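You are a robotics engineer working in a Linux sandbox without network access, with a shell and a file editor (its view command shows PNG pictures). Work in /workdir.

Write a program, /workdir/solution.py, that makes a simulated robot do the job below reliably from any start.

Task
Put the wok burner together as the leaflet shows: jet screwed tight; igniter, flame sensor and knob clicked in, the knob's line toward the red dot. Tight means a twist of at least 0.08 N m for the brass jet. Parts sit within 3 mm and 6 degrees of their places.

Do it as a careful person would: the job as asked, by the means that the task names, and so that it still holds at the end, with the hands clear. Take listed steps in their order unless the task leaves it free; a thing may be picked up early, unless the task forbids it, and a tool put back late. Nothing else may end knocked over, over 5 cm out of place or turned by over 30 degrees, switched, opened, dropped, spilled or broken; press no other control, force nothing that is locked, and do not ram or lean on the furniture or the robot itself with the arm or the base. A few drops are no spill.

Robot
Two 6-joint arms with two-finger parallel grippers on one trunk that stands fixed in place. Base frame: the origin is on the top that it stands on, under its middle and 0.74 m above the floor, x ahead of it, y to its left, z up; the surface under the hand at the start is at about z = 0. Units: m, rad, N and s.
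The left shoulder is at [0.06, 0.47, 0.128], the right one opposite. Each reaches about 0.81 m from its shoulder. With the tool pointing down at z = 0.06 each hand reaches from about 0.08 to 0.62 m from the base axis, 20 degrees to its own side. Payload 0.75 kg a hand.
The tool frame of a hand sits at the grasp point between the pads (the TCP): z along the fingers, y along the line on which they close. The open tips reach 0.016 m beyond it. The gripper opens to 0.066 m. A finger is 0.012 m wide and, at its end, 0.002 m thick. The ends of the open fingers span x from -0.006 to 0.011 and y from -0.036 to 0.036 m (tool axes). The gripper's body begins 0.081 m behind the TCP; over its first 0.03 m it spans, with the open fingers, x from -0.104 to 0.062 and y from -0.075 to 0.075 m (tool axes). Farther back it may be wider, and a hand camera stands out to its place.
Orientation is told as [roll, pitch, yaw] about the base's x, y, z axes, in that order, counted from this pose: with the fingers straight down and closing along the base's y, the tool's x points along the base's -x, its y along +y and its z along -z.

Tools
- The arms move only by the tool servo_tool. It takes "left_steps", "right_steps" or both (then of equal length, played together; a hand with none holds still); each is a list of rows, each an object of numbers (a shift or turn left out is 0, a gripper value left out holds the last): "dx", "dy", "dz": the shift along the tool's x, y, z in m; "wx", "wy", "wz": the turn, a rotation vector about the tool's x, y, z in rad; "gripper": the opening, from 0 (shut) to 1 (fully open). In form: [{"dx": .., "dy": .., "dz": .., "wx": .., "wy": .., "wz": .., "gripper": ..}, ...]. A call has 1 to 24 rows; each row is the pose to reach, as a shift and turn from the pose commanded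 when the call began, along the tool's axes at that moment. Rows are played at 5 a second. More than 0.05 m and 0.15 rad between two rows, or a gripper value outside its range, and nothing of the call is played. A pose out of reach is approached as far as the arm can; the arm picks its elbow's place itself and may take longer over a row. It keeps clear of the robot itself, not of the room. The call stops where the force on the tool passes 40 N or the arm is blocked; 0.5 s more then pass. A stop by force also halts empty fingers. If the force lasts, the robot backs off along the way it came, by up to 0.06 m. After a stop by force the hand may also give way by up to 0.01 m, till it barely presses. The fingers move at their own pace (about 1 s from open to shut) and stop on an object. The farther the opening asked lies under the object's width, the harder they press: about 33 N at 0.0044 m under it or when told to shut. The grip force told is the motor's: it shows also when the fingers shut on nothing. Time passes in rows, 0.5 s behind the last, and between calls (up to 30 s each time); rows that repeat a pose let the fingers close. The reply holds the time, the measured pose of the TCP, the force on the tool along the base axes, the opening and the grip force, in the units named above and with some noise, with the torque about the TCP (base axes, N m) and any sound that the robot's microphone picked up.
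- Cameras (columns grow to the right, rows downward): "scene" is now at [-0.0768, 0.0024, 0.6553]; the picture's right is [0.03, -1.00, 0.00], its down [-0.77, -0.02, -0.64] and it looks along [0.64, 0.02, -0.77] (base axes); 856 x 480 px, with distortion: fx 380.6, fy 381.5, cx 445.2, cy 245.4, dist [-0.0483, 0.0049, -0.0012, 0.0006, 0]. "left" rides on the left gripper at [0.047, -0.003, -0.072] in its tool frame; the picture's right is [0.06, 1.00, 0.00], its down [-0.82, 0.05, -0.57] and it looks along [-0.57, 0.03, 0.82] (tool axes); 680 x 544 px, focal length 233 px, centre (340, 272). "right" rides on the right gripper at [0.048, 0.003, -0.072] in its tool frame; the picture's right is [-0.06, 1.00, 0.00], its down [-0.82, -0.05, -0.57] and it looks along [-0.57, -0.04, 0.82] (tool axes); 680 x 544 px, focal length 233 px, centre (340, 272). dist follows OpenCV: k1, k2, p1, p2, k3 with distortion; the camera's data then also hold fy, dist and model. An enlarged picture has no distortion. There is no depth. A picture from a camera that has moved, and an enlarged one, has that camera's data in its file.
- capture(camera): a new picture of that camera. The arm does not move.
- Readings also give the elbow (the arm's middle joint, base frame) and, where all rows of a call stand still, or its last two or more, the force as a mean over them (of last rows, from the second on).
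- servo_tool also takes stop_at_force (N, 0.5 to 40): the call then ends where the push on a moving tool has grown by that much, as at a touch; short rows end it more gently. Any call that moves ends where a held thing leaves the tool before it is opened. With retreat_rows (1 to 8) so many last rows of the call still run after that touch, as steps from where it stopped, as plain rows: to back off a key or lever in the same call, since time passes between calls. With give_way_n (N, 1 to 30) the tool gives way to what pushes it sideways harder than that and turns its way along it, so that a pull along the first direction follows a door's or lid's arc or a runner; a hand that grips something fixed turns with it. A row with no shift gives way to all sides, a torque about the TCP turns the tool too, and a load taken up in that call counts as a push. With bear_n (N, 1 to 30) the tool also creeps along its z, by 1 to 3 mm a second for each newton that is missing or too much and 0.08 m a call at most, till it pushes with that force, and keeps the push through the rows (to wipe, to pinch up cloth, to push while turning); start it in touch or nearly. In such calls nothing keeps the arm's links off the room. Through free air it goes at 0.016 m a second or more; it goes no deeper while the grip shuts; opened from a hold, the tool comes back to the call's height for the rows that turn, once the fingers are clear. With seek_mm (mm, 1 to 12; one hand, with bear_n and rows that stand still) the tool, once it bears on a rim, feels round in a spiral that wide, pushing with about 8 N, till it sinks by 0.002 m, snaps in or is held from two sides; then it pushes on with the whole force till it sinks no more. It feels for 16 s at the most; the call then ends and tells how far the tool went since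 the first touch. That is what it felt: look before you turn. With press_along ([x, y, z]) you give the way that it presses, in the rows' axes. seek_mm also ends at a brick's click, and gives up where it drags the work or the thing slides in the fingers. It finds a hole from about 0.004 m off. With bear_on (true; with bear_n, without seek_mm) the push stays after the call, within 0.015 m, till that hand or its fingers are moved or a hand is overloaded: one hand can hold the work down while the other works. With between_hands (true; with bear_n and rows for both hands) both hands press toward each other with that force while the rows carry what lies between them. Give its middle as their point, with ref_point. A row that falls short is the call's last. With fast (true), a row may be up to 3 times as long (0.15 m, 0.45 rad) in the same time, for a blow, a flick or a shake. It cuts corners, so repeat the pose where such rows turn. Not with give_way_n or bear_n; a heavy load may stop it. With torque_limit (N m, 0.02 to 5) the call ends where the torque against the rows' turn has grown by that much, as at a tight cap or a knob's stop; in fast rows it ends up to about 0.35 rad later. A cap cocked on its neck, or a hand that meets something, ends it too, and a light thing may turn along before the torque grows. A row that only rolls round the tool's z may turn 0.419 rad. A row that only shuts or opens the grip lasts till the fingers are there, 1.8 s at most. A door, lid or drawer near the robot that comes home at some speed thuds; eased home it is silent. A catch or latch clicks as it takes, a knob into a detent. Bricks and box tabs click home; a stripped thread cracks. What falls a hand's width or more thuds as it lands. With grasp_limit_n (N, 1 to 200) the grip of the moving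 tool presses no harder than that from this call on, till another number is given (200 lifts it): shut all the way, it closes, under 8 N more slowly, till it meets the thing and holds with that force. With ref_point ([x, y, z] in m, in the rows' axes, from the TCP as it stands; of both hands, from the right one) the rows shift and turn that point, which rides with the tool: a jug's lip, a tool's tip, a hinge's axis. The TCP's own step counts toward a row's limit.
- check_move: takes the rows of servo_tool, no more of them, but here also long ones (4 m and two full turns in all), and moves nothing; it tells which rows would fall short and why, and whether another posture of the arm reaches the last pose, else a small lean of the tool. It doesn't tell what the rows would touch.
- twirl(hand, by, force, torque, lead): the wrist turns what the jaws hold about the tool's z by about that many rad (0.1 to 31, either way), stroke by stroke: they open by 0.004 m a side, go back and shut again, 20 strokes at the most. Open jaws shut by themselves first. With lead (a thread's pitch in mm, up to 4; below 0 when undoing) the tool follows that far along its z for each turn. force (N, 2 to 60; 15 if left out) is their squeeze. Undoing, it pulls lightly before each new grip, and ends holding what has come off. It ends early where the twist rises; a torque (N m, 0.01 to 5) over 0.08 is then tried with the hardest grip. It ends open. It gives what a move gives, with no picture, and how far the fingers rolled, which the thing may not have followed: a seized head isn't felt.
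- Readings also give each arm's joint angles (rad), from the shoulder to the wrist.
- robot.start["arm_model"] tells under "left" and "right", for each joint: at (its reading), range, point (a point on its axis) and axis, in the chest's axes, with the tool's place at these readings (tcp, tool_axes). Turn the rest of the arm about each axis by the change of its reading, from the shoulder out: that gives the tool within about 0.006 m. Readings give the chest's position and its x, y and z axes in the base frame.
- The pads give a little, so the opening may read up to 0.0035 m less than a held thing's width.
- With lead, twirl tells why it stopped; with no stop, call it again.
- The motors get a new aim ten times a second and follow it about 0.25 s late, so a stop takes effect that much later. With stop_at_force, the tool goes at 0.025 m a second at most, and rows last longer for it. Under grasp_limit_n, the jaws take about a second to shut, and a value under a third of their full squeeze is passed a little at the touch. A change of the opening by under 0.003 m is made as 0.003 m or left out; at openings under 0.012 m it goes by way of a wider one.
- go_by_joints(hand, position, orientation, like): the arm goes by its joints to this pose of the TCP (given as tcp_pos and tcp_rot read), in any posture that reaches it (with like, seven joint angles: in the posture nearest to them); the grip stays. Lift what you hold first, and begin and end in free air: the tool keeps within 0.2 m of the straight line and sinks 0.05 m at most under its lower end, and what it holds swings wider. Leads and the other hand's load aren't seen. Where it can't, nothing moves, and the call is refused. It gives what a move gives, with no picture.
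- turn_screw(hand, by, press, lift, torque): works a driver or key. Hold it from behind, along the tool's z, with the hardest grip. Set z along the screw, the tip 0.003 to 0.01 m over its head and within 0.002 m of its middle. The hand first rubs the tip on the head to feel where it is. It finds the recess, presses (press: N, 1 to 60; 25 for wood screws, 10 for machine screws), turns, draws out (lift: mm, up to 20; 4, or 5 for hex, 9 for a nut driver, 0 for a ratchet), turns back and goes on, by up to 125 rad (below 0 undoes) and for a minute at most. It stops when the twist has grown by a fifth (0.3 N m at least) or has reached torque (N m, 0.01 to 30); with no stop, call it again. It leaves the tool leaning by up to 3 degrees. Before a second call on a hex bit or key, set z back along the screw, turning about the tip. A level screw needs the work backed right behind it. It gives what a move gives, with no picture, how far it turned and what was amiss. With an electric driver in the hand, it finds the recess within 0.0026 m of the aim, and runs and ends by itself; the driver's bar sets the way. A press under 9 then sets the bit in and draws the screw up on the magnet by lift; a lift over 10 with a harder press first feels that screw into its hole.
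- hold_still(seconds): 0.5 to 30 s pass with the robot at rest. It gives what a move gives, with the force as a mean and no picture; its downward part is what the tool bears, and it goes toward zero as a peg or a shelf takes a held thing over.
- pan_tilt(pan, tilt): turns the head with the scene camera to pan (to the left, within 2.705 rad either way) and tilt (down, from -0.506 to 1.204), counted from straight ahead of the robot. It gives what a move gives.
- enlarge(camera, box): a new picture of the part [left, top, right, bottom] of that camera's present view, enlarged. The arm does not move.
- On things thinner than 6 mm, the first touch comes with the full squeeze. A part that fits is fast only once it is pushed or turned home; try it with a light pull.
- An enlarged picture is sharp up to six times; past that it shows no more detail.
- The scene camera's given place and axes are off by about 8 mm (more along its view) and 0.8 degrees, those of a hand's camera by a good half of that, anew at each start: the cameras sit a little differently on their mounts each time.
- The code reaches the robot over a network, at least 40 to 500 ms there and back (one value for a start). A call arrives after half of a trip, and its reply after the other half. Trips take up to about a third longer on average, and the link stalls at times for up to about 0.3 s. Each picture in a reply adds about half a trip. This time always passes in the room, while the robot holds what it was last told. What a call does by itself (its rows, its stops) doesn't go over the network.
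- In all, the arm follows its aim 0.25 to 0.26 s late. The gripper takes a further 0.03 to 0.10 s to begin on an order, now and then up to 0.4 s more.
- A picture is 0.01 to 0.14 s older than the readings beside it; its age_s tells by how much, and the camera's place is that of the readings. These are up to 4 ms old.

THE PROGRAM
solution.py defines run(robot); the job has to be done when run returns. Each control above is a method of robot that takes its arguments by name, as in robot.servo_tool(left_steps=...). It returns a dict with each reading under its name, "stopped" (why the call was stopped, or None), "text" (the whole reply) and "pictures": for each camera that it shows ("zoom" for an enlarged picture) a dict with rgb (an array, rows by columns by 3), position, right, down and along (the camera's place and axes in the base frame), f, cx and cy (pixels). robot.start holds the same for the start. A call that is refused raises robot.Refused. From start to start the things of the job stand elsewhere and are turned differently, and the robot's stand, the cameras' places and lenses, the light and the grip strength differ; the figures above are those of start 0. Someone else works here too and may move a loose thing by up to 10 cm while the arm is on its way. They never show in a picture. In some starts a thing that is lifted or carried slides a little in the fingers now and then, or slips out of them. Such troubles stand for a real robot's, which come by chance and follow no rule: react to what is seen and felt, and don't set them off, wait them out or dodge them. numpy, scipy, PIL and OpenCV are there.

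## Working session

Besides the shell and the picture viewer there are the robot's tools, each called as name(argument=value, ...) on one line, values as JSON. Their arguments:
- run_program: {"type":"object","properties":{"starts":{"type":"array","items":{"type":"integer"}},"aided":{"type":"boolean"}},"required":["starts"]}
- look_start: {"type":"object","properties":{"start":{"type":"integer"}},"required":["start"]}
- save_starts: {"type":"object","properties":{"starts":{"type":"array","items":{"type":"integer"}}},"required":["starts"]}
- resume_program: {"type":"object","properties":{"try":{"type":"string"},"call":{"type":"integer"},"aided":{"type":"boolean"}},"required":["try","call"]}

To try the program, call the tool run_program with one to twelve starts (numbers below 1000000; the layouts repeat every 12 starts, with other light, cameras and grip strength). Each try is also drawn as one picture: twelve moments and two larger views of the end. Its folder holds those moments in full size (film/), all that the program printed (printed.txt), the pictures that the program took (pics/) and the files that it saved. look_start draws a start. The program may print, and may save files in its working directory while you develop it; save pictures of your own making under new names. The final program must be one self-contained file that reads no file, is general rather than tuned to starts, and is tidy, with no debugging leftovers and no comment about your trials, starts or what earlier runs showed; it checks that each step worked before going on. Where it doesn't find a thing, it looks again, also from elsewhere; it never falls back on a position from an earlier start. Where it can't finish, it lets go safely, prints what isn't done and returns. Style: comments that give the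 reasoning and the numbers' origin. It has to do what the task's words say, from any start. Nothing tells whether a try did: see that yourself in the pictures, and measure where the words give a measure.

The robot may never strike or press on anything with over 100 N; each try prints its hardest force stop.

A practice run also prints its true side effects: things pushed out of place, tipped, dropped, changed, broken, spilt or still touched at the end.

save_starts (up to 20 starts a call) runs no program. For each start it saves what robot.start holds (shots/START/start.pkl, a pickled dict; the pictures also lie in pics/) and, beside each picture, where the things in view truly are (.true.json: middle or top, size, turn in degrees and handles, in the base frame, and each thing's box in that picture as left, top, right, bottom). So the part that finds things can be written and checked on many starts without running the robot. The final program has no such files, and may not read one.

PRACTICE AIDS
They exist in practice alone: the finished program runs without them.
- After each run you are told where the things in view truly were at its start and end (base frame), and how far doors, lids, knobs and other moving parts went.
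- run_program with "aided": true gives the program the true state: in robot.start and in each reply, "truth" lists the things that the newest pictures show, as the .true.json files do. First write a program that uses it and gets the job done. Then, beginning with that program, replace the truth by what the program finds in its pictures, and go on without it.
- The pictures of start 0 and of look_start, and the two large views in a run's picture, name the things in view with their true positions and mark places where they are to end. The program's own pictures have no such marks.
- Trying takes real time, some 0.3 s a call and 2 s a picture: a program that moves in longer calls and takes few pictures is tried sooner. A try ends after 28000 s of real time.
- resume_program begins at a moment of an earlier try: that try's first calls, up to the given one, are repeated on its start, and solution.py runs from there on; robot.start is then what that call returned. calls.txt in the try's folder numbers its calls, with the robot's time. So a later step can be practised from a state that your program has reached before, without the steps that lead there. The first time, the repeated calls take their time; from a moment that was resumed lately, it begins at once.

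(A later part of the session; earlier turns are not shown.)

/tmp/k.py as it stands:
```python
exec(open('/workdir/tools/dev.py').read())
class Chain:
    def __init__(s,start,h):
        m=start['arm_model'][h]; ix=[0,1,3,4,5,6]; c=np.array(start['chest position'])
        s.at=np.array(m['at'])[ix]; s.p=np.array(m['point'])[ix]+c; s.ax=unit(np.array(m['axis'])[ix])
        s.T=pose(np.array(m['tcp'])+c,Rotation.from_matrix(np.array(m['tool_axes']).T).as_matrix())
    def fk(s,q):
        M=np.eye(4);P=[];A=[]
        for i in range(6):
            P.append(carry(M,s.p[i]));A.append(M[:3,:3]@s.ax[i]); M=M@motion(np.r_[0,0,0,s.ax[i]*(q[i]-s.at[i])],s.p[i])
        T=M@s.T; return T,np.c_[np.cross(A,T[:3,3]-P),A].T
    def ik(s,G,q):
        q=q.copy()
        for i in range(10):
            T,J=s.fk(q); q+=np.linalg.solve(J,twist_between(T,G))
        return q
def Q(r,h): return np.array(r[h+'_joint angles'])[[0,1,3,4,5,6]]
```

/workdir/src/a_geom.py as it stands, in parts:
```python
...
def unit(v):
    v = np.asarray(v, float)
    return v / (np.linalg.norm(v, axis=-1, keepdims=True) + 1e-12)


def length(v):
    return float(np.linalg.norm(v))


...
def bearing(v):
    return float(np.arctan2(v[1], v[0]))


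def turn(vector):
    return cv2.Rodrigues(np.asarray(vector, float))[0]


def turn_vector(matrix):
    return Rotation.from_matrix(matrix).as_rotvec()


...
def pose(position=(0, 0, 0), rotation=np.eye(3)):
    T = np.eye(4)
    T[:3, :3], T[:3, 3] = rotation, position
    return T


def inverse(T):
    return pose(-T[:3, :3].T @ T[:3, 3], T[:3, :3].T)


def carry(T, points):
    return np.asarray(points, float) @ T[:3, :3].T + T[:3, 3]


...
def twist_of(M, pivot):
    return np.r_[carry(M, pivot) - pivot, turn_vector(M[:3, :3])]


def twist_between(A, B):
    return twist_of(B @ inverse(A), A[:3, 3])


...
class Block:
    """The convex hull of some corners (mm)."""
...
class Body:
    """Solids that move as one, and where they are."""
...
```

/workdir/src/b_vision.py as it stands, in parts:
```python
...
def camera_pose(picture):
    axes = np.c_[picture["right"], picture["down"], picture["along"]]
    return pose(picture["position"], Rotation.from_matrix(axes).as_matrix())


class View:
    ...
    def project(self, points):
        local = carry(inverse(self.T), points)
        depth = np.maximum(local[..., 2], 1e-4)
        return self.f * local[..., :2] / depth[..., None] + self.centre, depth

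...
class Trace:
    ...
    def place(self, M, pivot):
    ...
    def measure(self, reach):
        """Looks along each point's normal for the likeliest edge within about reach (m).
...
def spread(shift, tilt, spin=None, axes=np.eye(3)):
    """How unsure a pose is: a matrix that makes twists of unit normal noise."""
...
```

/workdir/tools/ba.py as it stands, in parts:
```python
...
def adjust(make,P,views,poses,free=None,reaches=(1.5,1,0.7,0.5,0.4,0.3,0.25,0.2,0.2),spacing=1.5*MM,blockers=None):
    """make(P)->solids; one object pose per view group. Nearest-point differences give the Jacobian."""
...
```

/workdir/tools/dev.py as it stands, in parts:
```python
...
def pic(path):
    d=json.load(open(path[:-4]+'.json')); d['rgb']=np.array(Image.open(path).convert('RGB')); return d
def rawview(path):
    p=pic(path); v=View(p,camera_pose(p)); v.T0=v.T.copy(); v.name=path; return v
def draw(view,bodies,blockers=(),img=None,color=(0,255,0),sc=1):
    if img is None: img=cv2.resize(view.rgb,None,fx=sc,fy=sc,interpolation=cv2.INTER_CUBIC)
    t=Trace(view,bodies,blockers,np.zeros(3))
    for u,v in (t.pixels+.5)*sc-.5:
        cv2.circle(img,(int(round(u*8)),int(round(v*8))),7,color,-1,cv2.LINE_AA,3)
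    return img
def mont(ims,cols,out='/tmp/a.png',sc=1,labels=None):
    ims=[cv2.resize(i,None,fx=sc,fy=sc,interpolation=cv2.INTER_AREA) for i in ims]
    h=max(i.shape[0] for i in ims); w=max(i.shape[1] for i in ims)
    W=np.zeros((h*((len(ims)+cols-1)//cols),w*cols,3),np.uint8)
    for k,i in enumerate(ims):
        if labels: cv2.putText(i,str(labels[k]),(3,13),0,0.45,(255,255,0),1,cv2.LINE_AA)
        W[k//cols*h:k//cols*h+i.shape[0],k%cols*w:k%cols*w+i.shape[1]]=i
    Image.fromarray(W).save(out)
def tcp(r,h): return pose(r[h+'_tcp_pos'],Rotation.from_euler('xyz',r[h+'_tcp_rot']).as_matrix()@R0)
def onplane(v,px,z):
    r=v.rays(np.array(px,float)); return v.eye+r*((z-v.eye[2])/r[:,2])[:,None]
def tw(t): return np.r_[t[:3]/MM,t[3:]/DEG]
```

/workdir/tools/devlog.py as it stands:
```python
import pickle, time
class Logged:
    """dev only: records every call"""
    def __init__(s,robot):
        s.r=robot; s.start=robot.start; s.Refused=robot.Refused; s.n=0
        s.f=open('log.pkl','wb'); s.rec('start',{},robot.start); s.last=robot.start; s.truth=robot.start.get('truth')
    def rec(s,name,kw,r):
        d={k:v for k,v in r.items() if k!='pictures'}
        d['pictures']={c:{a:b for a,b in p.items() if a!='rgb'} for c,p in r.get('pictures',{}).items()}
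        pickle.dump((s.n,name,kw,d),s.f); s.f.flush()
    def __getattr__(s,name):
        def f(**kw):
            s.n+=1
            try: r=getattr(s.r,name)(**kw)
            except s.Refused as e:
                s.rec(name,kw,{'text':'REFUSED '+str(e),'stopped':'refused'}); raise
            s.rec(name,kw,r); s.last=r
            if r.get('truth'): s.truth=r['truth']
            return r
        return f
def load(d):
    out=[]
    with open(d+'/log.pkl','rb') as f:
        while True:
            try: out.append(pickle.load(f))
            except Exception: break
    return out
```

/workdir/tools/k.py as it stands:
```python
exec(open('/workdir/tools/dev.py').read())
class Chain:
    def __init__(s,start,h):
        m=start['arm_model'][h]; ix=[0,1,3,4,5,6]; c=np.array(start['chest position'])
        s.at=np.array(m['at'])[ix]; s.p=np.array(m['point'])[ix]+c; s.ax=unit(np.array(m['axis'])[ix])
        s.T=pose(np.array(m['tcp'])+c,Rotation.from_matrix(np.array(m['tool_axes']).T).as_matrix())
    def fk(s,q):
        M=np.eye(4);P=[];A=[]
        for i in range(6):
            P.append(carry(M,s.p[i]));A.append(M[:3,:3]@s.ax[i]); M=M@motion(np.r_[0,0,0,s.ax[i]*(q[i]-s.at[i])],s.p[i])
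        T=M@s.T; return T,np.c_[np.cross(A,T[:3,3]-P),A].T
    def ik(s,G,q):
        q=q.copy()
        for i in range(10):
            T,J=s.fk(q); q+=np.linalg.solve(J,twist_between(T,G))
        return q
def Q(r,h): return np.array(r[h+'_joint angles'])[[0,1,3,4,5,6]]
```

View /tmp/b.png

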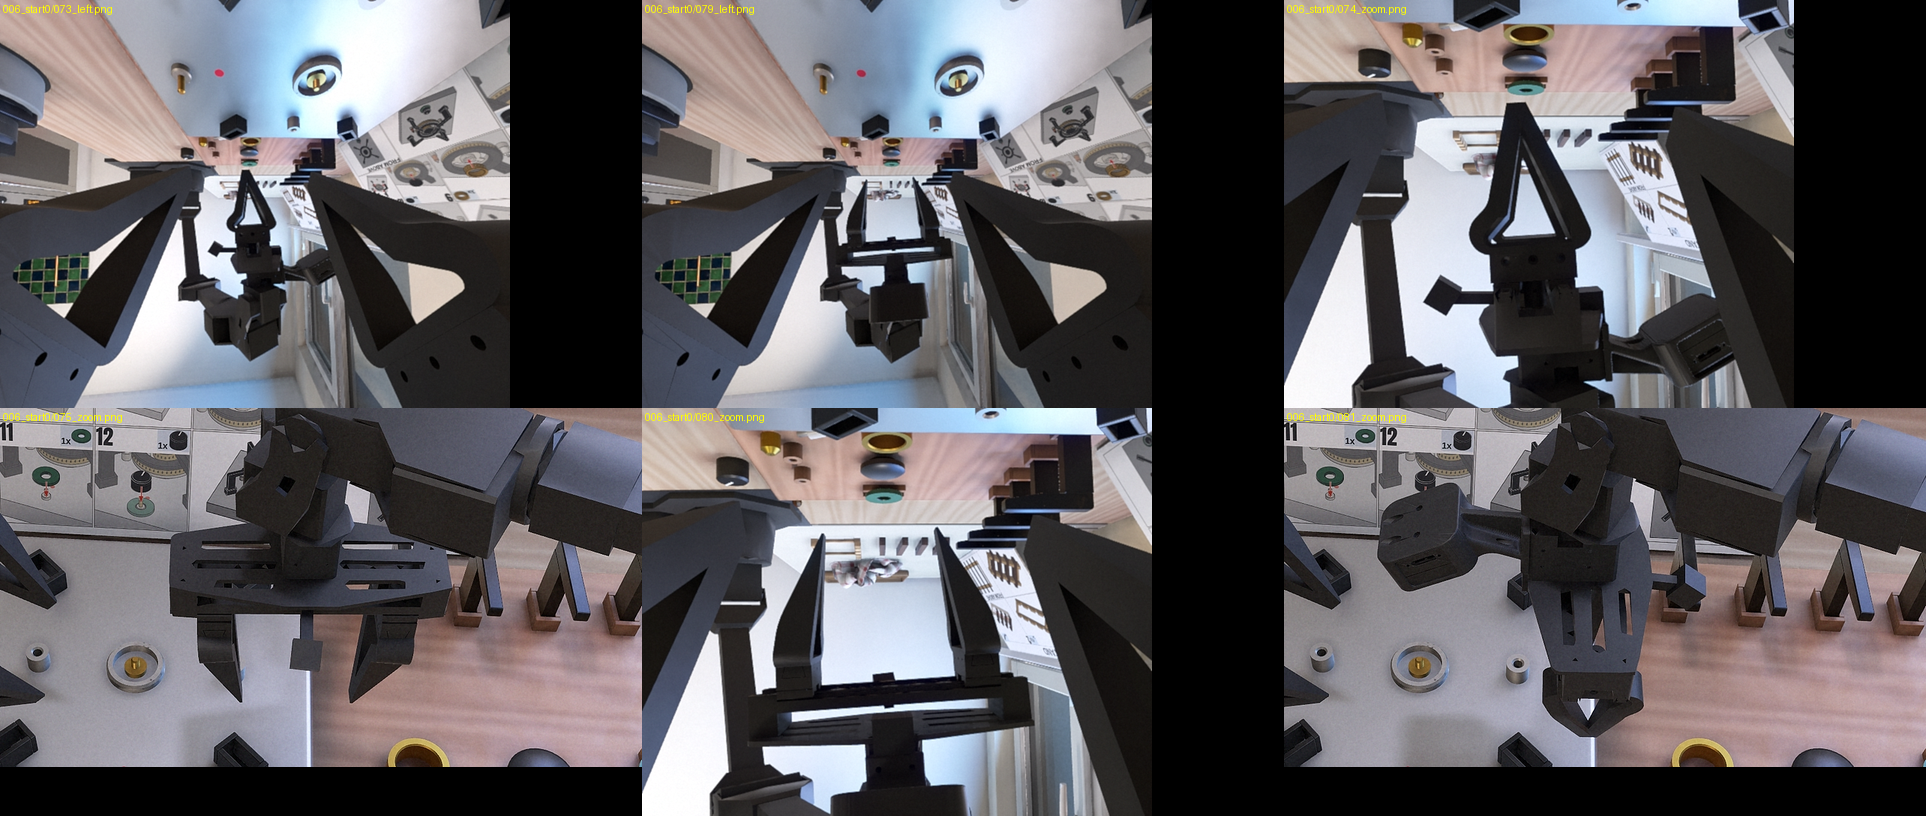

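```bash
cd /workdir && cat > /tmp/t5.py <<'EOF'
exec(open('/tmp/k.py').read())
D='runs/005_start0'
L=load(D); B=pose([0.369,0.043,0.057],turn(-2.8*DEG*Z))
np.set_printoptions(precision=1)
for h in ('left','right'):
    C=Chain(L[0][3],h); fs=sorted(glob.glob(D+'/pics/*_%s.png'%h))[1:]; k=0; A=[];b=[];mounts=[];fe=[]
    for n,name,kw,r in L[1:]:
        if 't' in r: last=r
        if name=='capture' and kw['camera']==h:
            v=rawview(fs[k]);k+=1
            q=np.round(Q(last,h)/(2*np.pi/4096))*2*np.pi/4096
            T,J=C.fk(q); mounts.append(inverse(T)@v.T); fe.append(tw(twist_between(T,tcp(last,h))))
            if abs(T[1,3])>0.14: continue
            f=Fit([v],[Body(FITTINGS,B)],[],T[:3,3],spread(8*MM,3*DEG),3*MM)
            if f.support<0.3: continue
            e=twist_of(inverse(f.M),T[:3,3]); R=T[:3,:3]; p=T[:3,3]-C.p[1]
            S=np.cross(np.eye(3),p).T
            A.append(np.c_[J*0.02,J[:,1:2]*length(p[:2])*0.02,np.r_[R,0*R]*0.005,np.r_[0*R,R]*0.04,np.r_[np.eye(3),0*R]*0.005,np.r_[S,np.eye(3)]*0.01,J*np.sin(q)*0.01*int(sys.argv[1]),J*np.cos(q)*0.01*int(sys.argv[1])]);b.append(e)
    w=np.tile([1/0.0005]*3+[1/0.003]*3,len(A)); A=np.vstack(A)*w[:,None]; b=np.concatenate(b)*w
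    x=np.linalg.solve(A.T@A+np.eye(A.shape[1]),A.T@b)
    print(h,'x',x[:19]); res=((b-A@x)/w).reshape(-1,6); print('rms',tw(res.std(0)),len(res))
    print('mount',np.mean([m[:3,3] for m in mounts],0)/MM,np.std([m[:3,3] for m in mounts],0)/MM,'fk',np.mean(fe,0),np.std(fe,0)*10)
EOF
python3 /tmp/t5.py 0; python3 /tmp/t5.py 1 | grep rms
cat > /tmp/t6.py <<'EOF'
exec(open('/tmp/k.py').read())
D='runs/006_start0/pics/'; print([os.path.basename(f) for f in sorted(glob.glob(D+'*.png'))[-12:]])
B=pose([0.369,0.043,0.057],turn(-2.8*DEG*Z)); L=load('runs/006_start0')
mount=inverse(tcp(L[0][3],'right'))@camera_pose(L[0][3]['pictures']['right'])
def loc(f):
    v=rawview(D+f); F=Fit([v],[Body(FITTINGS,B)],[],v.eye,spread(8*MM,3*DEG),3*MM); print(f,F.support); return inverse(F.M)@v.T
ims=[]
for r,l,z,ax in [('072_right.png','073_left.png','074_zoom.png',0),('078_right.png','079_left.png','080_zoom.png',1)]:
    T=loc(r)@inverse(mount); v=rawview(D+z); v.T=inverse(T)@loc(l)
    for depth in ([38,0] if ax==0 else [0]):
        a,b=np.meshgrid(np.arange(-120,90,.333),np.arange(-170,30,.333))
        P=np.stack([a,0*a+depth,b] if ax==0 else [0*a+depth,a,b],-1)*MM
        px=v.project(P)[0].astype(np.float32); im=cv2.remap(v.rgb,px[...,0],px[...,1],1); im=(255*(im/255)**.5).astype(np.uint8)
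        im[::30,::2]=(255,0,0); im[::2,::30]=(255,0,0); im[510]=(0,255,0); im[:,360]=(0,255,0); ims.append(im)
mont(ims,3)
EOF
python3 /tmp/t6.py
```

```text
left x [ 0.  -0.1 -0.1 -0.2 -1.6 -0.6  0.   0.1  0.6 -0.5 -0.1 -0.1  1.2  0.4  0.2  0.7  0.6  0.4 -0. ]
rms [0.6 0.5 0.3 0.1 0.1 0.1] 9
mount [ 47.8  -3.8 -70.7] [0.3 0.2 0.3] fk [ 0.2  0.   0.2  0.  -0.   0. ] [3.3 2.4 3.8 0.6 0.6 0.7]
right x [-0.4 -0.  -0.4  1.2 -0.2  0.   0.1  0.7  0.6 -1.3  0.1  0.1  0.   1.2 -0.4 -0.   0.   0.2 -0.2]
rms [0.7 0.6 0.3 0.2 0.1 0.3] 13
mount [ 45.2   1.8 -72. ] [0.4 0.4 0.3] fk [ 0.2 -0.2  0.3  0.  -0.   0. ] [4.1 4.  3.9 0.7 0.7 0.9]
rms [0.2 0.1 0.2 0.1 0.1 0.1] 9
rms [0.4 0.4 0.2 0.2 0.1 0.2] 13
['072_right.png', '073_left.png', '074_zoom.png', '075_zoom.png', '077_right.png', '079_left.png', '080_zoom.png', '081_zoom.png', '082_zoom.png', '084_right.png', '085_zoom.png', '086_zoom.png']
072_right.png 0.4498748526582402
073_left.png 0.5405201540825215Traceback (most recent call last):
  File "/tmp/t6.py", line 9, in <module>
    T=loc(r)@inverse(mount); v=rawview(D+z); v.T=inverse(T)@loc(l)
      ~~~^^^
  File "/tmp/t6.py", line 6, in loc
    v=rawview(D+f); F=Fit([v],[Body(FITTINGS,B)],[],v.eye,spread(8*MM,3*DEG),3*MM); print(f,F.support); return inverse(F.M)@v.T
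  File "<string>", line 12, in rawview
  File "<string>", line 10, in pic
FileNotFoundError: [Errno 2] No such file or directory: 'runs/006_start0/pics/078_right.json'
```

View /tmp/a.png

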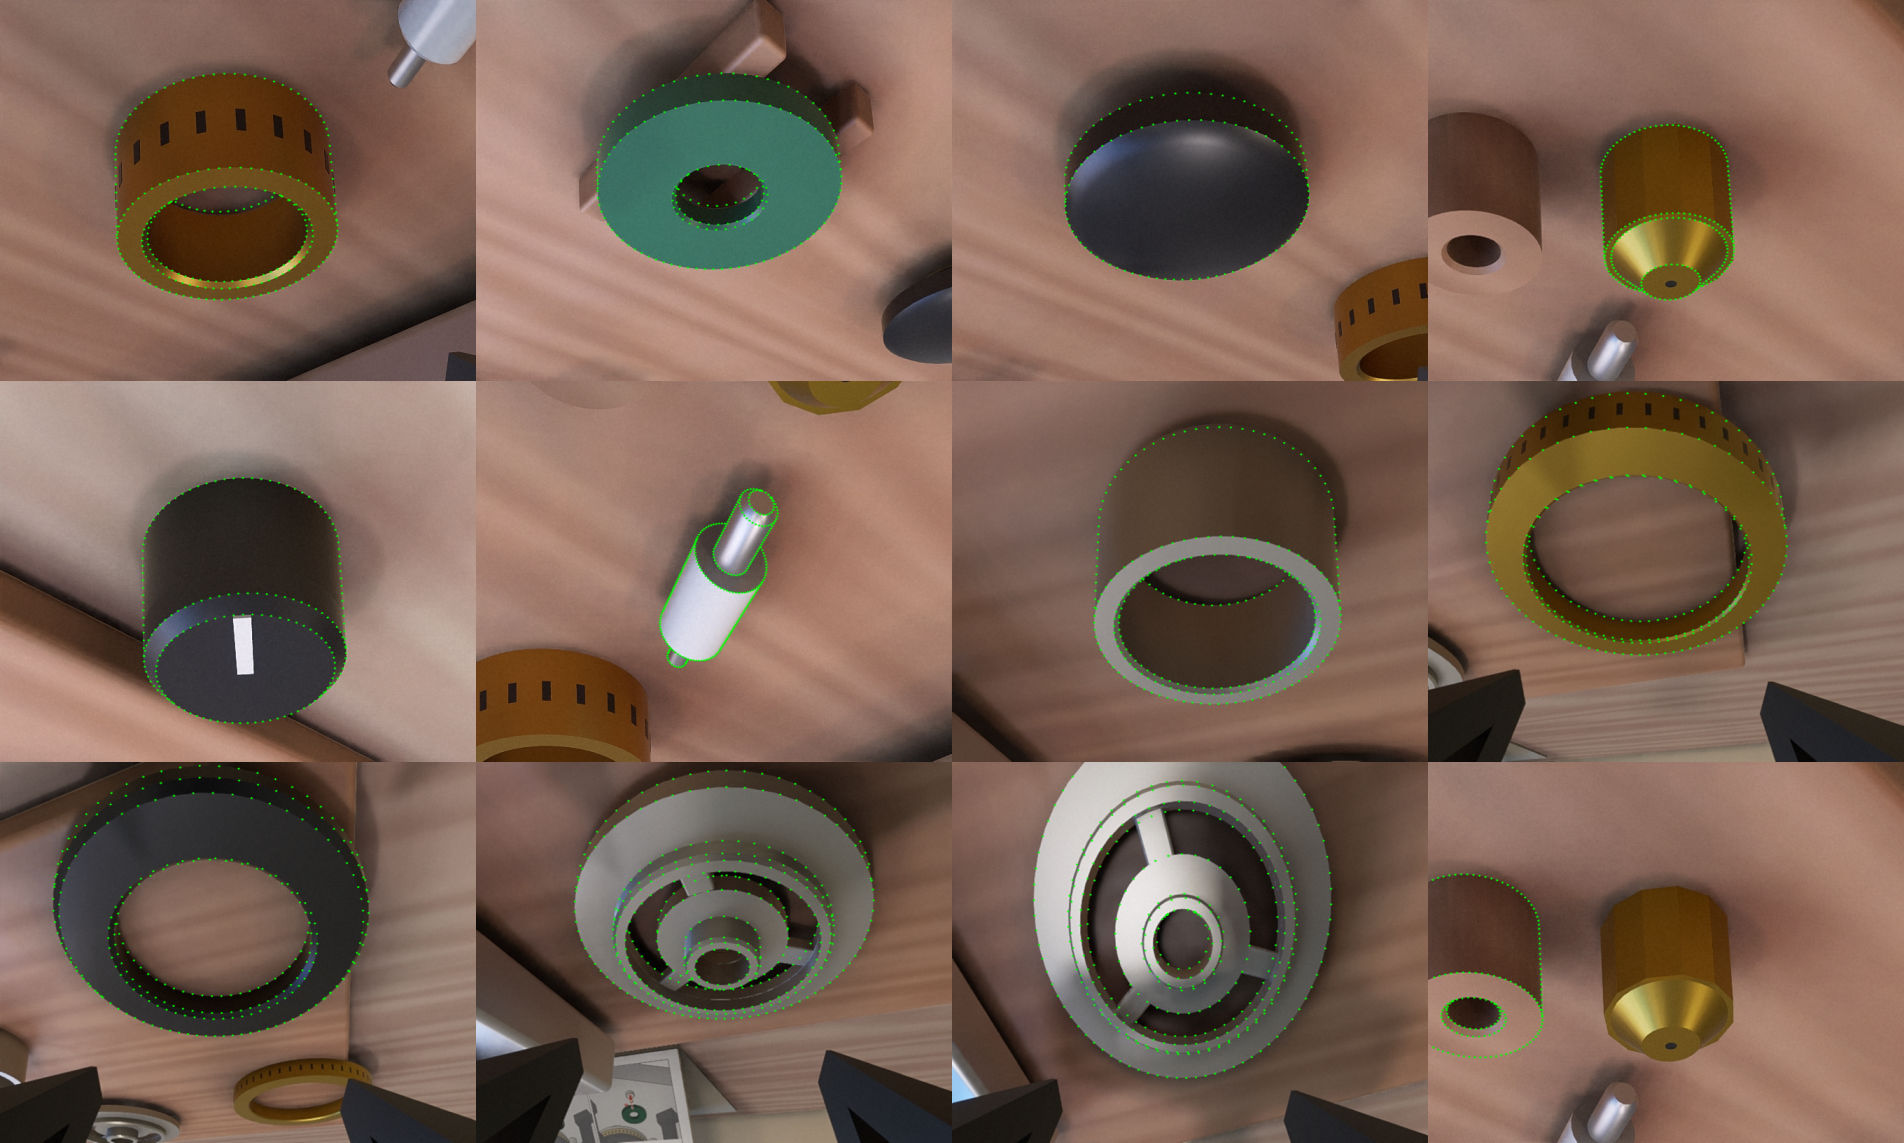

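```bash
cd /workdir && sed -i 's/078_right/077_right/' /tmp/t6.py && python3 /tmp/t6.py
```

```text
['072_right.png', '073_left.png', '074_zoom.png', '075_zoom.png', '077_right.png', '079_left.png', '080_zoom.png', '081_zoom.png', '082_zoom.png', '084_right.png', '085_zoom.png', '086_zoom.png']
072_right.png 0.4498748526582402
073_left.png 0.5405201540825215
077_right.png 0.5730852946488006
079_left.png 0.5511896153013149
```

View /tmp/a.png

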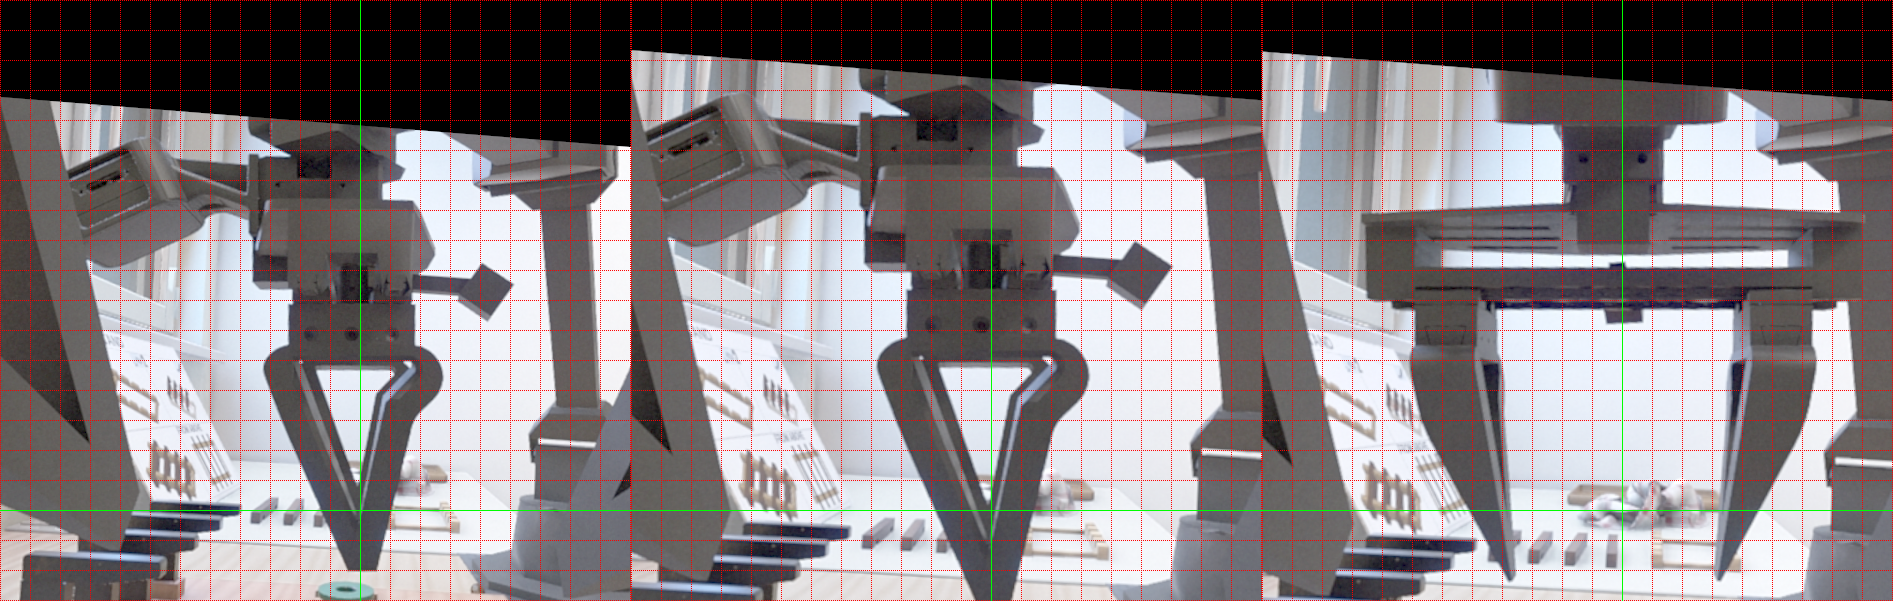

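```bash
cd /workdir && cat > /tmp/t7.py <<'EOF'
exec(open('/workdir/tools/ba.py').read())
D='runs/006_start0/pics/'
B=pose([0.369,0.043,0.057],turn(-2.8*DEG*Z)); L=load('runs/006_start0')
mount={h:inverse(tcp(L[0][3],h))@camera_pose(L[0][3]['pictures'][h]) for h in('left','right')}
def loc(f):
    v=rawview(D+f); F=Fit([v],[Body(FITTINGS,B)],[],v.eye,spread(8*MM,3*DEG),3*MM); return inverse(F.M)@v.T
P=dict(g=33.,t=5.5,e=2.,xa=25.,xb=17.,ya=3.5,yb=22.)
def make(P):
    globals().update(P)
    return [Block([(x,s*y,0) for x in(-t,t) for y in(g,g+e)]+[(x,s*y,-45) for x in(-xa,xb) for y in(g+ya,g+yb)],creases=False) for s in(1,-1)]
views=[];poses=[]
for r,l,z in [('072_right.png','073_left.png','074_zoom.png'),('077_right.png','079_left.png','080_zoom.png')]:
    T=loc(r)@inverse(mount['right']); v=rawview(D+z); v.T=inverse(T)@loc(l); views.append([v])
for f,h in[(D+'082_zoom.png','right'),('runs/005_start0/pics/120_zoom.png','left'),(D+'072_right.png','right'),(D+'073_left.png','left')]:
    v=rawview(f); v.T=mount[h]; views.append([v])
for g_ in views:
    b=Body(make(P),pose([.003,0,.016])); F=Fit(g_,[b],[],np.zeros(3),spread(5*MM,.7*DEG)); poses.append(F.M@b.T)
adjust(make,P,views,poses,[k for k in P if k!='g'],spacing=1*MM,reaches=(2,1.5,1,1,.7,.5,.4,.3,.3,.2))
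for T in poses: print(T[:3,3]/MM,turn_vector(T[:3,:3])/DEG)
ims=[draw(g_[0],[Body(make(P),T)]) for g_,T in list(zip(views,poses))[:3]]
# support arm: origin under the post's middle, x outward
P=dict(w=12.,t=5.,h=64.,H=78.,Ln=62.,k=30.,hk=68.,Ht=78.,hb=64.)
def make(P):
    globals().update(P)
    return [box((-w,w),(-t,t),(16,h),creases=False),Block([(x,y,z) for x,z in[(w,h),(w,H),(-k,H),(-Ln,Ht),(-Ln,hb)] for y in(-t,t)],creases=False)]
P.update(Ht=74)
vs=[rawview('runs/005_start0/pics/066_zoom.png'),rawview('runs/002_start0/pics/011_zoom.png')]
T0=pose([.425,-.33,.012],turn(-3*DEG*Z))@pose([.025,0,0]); poses=[]
for v in vs:
    b=Body(make(P),T0); F=Fit([v],[b],[],T0[:3,3],spread(6*MM,1.5*DEG)); poses.append(F.M@T0)
adjust(make,P,[[v] for v in vs],poses,['w','t','h','k','Ht','hb'],reaches=(2,1.5,1,1,.7,.5,.4,.3,.3,.2))
rack=[box((-16.5,16.5),(-9.5,9.5),(0,14))]
ims+=[draw(v,[Body(make(P)+rack,T)])[:,-680:] for v,T in zip(vs,poses)]
ims.append(cv2.resize(np.array(Image.open('runs/002_start0/pics/006_zoom.png').convert('RGB'))[350:440,660:775],(680,532),interpolation=cv2.INTER_CUBIC))
mont(ims,3,sc=.8)
import json
for s in range(12):
    T=json.load(open(f'shots/{s}/pics/000_scene.true.json'))['things']; b=[t for t in T if 'base' in t['name']][0]; A=[np.array(t['centre']) for t in T if ' arm' in t['name']]
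    yaw=bearing(A[0]-A[-1])-np.pi/2; Bb=pose(b['centre'],turn(yaw*Z)); print(s,round(yaw/DEG,1),carry(inverse(Bb),A[0])/MM,carry(inverse(Bb),[t['centre'] for t in T if 'bezel' in t['name']])/MM)
v=rawview('runs/002_start0/pics/009_zoom.png'); F=Fit([v],[Body(FITTINGS,B)],[],B[:3,3],spread(8*MM,1*DEG),3*MM)
p=pic('runs/002_start0/pics/003_scene.png'); K=np.array([[p['f'],0,p['cx']],[0,p['fy'],p['cy']],[0,0,1]])
s=rawview('runs/002_start0/pics/003_scene.png'); s.T=inverse(B)@inverse(F.M)@v.T
u=cv2.undistortPoints(np.array([[[256,212],[638,230],[671,378],[194,355]]],float),K,np.array(p['dist']))[:,0]*s.f+s.centre
print(onplane(s,u,-.045)/MM)
z=rawview('runs/002_start0/pics/012_zoom.png'); z.T=s.T; print(onplane(z,[(351,351),(543,365)],-.031)/MM,onplane(z,[(624,77),(658,203),(731,208)],-.037)/MM)
EOF
python3 /tmp/t7.py
```

```text
support [0.41 0.52 0.79 0.79 0.49 0.36]
t=4.47(0.05), e=4.11(0.21), xa=27.89(0.26), xb=11.87(0.26), ya=5.95(0.14), yb=27.68(0.30)
[-10.65   8.72  11.49] [-13.92  -3.35  -6.45]
[-7.89 -2.69 15.03] [ -0.02 -13.75   0.58]
[ 0.32 -2.58 20.99] [-0.45 -5.1  -0.37]
[ 3.14 -3.42 18.64] [ 0.68 -4.86 -0.2 ]
[ 2.75 -3.64 14.52] [ 2.17 -0.93  0.45]
[ 8.21 -5.92  6.05] [6.9  1.18 1.83]
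support [0.65 0.8 ]
w=11.87(0.05), t=5.10(0.05), h=63.51(0.15), k=29.40(0.57), Ht=77.14(0.18), hb=68.56(0.20)
0 -2.5 [  94.53 -189.99    7.  ] [[ -30.39 -374.72  -22.  ]]
1 2.2 [  95.69 -189.86    7.  ] [[ -29.6  -375.13  -22.  ]]
2 1.3 [  94.8  -190.15    7.  ] [[ -30.35 -375.42  -22.  ]]
3 4.8 [  96.58 -189.68    7.  ] [[ -28.32 -375.95  -22.  ]]
4 -6.7 [  94.81 -190.25    7.  ] [[ -30.5  -375.11  -21.  ]]
5 -2.5 [  96.53 -189.9     7.  ] [[ -28.39 -374.63  -21.  ]]
6 1.0 [  94.84 -190.61    7.  ] [[ -30.26 -375.55  -22.  ]]
7 -5.7 [  96.52 -190.3     7.  ] [[ -28.55 -375.74  -22.  ]]
8 1.0 [  95.85 -189.62    7.  ] [[ -29.25 -374.56  -22.  ]]
9 4.2 [  95.46 -190.41    7.  ] [[ -29.23 -374.87  -21.  ]]
10 -2.2 [  95.47 -190.43    7.  ] [[ -29.43 -375.43  -22.  ]]
11 3.8 [  96.59 -189.85    7.  ] [[ -28.   -374.97  -22.  ]]
[[ 156.84  447.4   -45.  ]
 [ 163.35 -454.87  -45.  ]
 [-181.44 -432.7   -45.  ]
 [-204.31  424.01  -45.  ]]
[[-133.73 -253.31  -31.  ]
 [-134.02 -314.32  -31.  ]] [[ -18.11 -365.39  -37.  ]
 [ -68.49 -366.61  -37.  ]
 [ -68.61 -391.04  -37.  ]]
```

View /tmp/a.png

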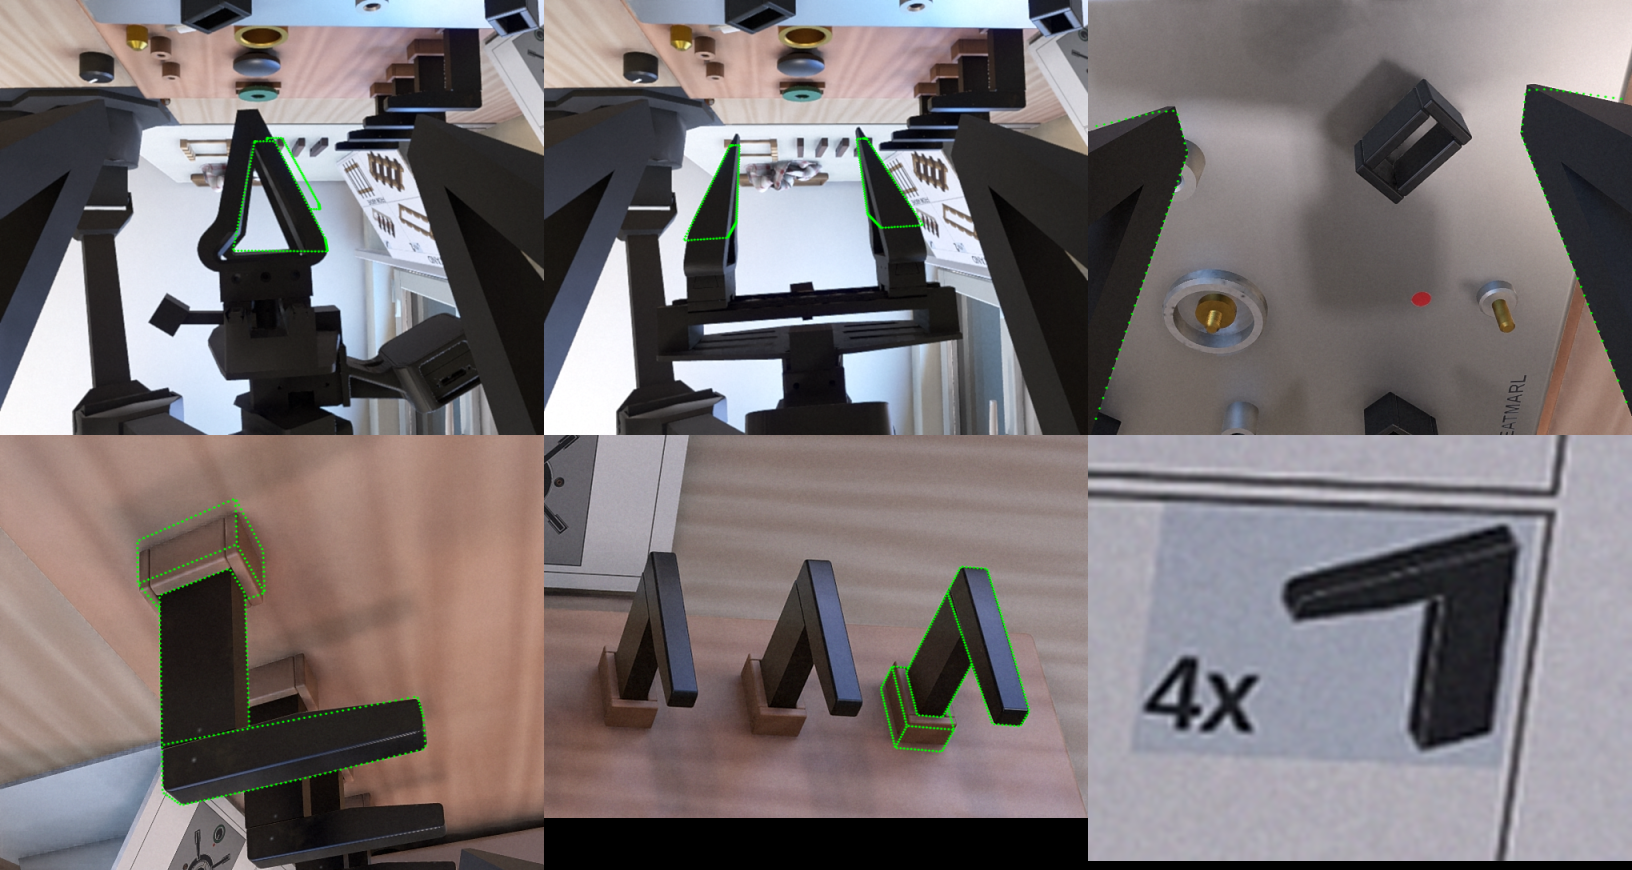

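```bash
cd /workdir && cat > /tmp/t8.py <<'EOF'
exec(open('/workdir/tools/dev.py').read())
from scipy.optimize import least_squares
L=load('runs/005_start0')
ws=[r['left_width'] for n,name,kw,r in L if name=='servo_tool']; print(ws)
mount={h:inverse(tcp(L[0][3],h))@camera_pose(L[0][3]['pictures'][h]) for h in('left','right')}
L6=load('runs/006_start0'); w6=[r['right_width'] for n,name,kw,r in L6 if name=='servo_tool'][-1]
data=[('runs/005_start0/pics/%03d_zoom.png'%k,'left',w) for k,w in zip((120,123,126),ws)]+[('runs/006_start0/pics/082_zoom.png','right',.066),('runs/006_start0/pics/086_zoom.png','right',w6)]
V=[]
for f,h,w in data:
    v=rawview(f); v.T=mount[h]
    g=cv2.GaussianBlur(v.rgb.max(2),(0,0),1); m=(g<75).astype(np.uint8)
    V.append((v,h,w/2/MM,m))
def corners(p,h,g,s):
    o=p[:3] if h=='left' else p[3:6]; t,e,g0,ya,yb,xa,xb=p[6:]
    return (np.array([(xb,s*(g+g0+yb),-45),(t,s*(g+g0+e),0),(t,s*(g+g0),0),(-t,s*(g+g0),0),(-xa,s*(g+g0+ya),-45)])+o)*MM
p=np.array([1,-3,18,0,-2.5,20,5.5,2,0.3,3.5,22,25,17.]); p0=p.copy()
class Tr(Trace):
    def __init__(s,v,c):
        u=[np.linspace(.45,.97,25),np.array([.5]),np.linspace(.15,.85,8),np.linspace(.03,.7,25)]
        s.view=v; s.points=np.vstack([c[i]+u[i][:,None]*(c[i+1]-c[i]) for i in range(4)]); s.tangents=np.vstack([unit(c[i+1]-c[i])+0*u[i][:,None] for i in range(4)]); s.place(np.eye(4),np.zeros(3))
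for reach in (4,3,2,2,1,1,.5,.3,.2,.2):
    obs=[]
    for v,h,g,m in V:
        for s in(1,-1):
            t=Tr(v,corners(p,h,g,s)); off,px,st=t.measure(reach*MM); obs.append((t.pixels+off[:,None]*t.normals,t.normals,st*np.exp(-.25*(off/px)**2)/px))
    def res(p):
        o=iter(obs); r=[]
        for v,h,g,m in V:
            for s in(1,-1):
                q,n,w=next(o); r.append(((Tr(v,corners(p,h,g,s)).pixels-q)*n).sum(1)*w)
        return np.r_[np.concatenate(r),(p-p0)*np.r_[[.05]*11,3,3]]
    s=least_squares(res,p); p=s.x
print(p,np.sqrt((s.fun**2).mean()))
ims=[]
for v,h,g,m in V:
    im=v.rgb.copy()
    for s in(1,-1): cv2.polylines(im,[(v.project(corners(p,h,g,s))[0]*8).astype(np.int32)],False,(0,255,0),1,cv2.LINE_AA,3)
    ims.append(im[50:350])
mont(ims[::2],3,sc=.8)
EOF
python3 /tmp/t8.py
```

```text
[0.066, 0.04, 0.02, 0.0]
[ 4.13 -3.26 17.66  1.35 -2.49 19.96  4.73  2.5  -0.3   5.6  15.63 24.03 16.43] 0.5119604297029291
```

View /tmp/a.png

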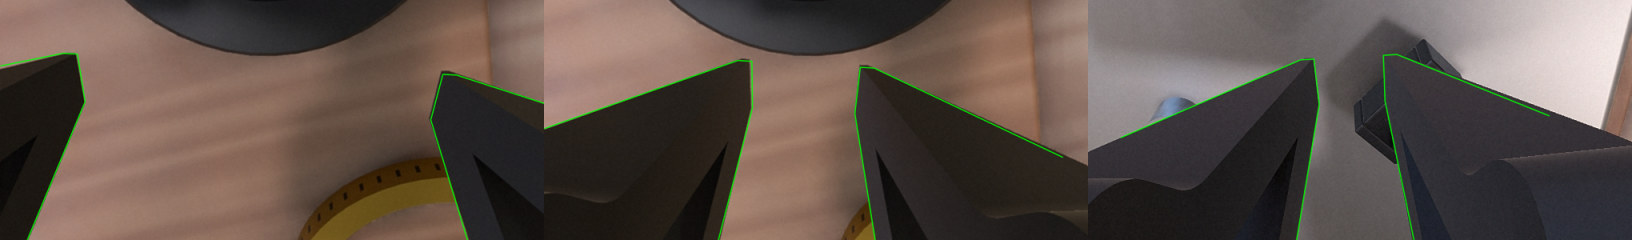

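```bash
cd /workdir && sed -i 's/t,e,g0,ya,yb,xa,xb=p\[6:\]/t,e,g0,ya,yb,xa,xb=p[6:13]; R=turn((p[13:16] if h=="left" else p[16:19])*DEG)/; s/-45)\])+o)\*MM/-45)])@R.T+o)*MM/; s/^p=np.array(.*; p0/p=np.array([4,-3.2,17.6,1.3,-2.5,20,5,1.5,0,4.5,16.5,25,17.,0,0,0,0,0,0]); p0/; s/\[.05\]\*11,3,3\]/[.05]*11,3,3,[2]*6]/; s/np.array(\[.5\])/np.linspace(.3,.7,4)/; s/for reach in (4,3,2,2,1,1,/for reach in (1,1,.7,.7,.5,.4,/' /tmp/t8.py && python3 /tmp/t8.py
```

```text
[0.066, 0.04, 0.02, 0.0]
[ 4.13 -3.46 18.01  1.27 -2.57 20.29  4.9   1.58 -0.22  5.29 17.04 23.5  15.47  0.51 -0.12 -0.25 -0.33 -0.34 -0.43] 0.412539327998301
```

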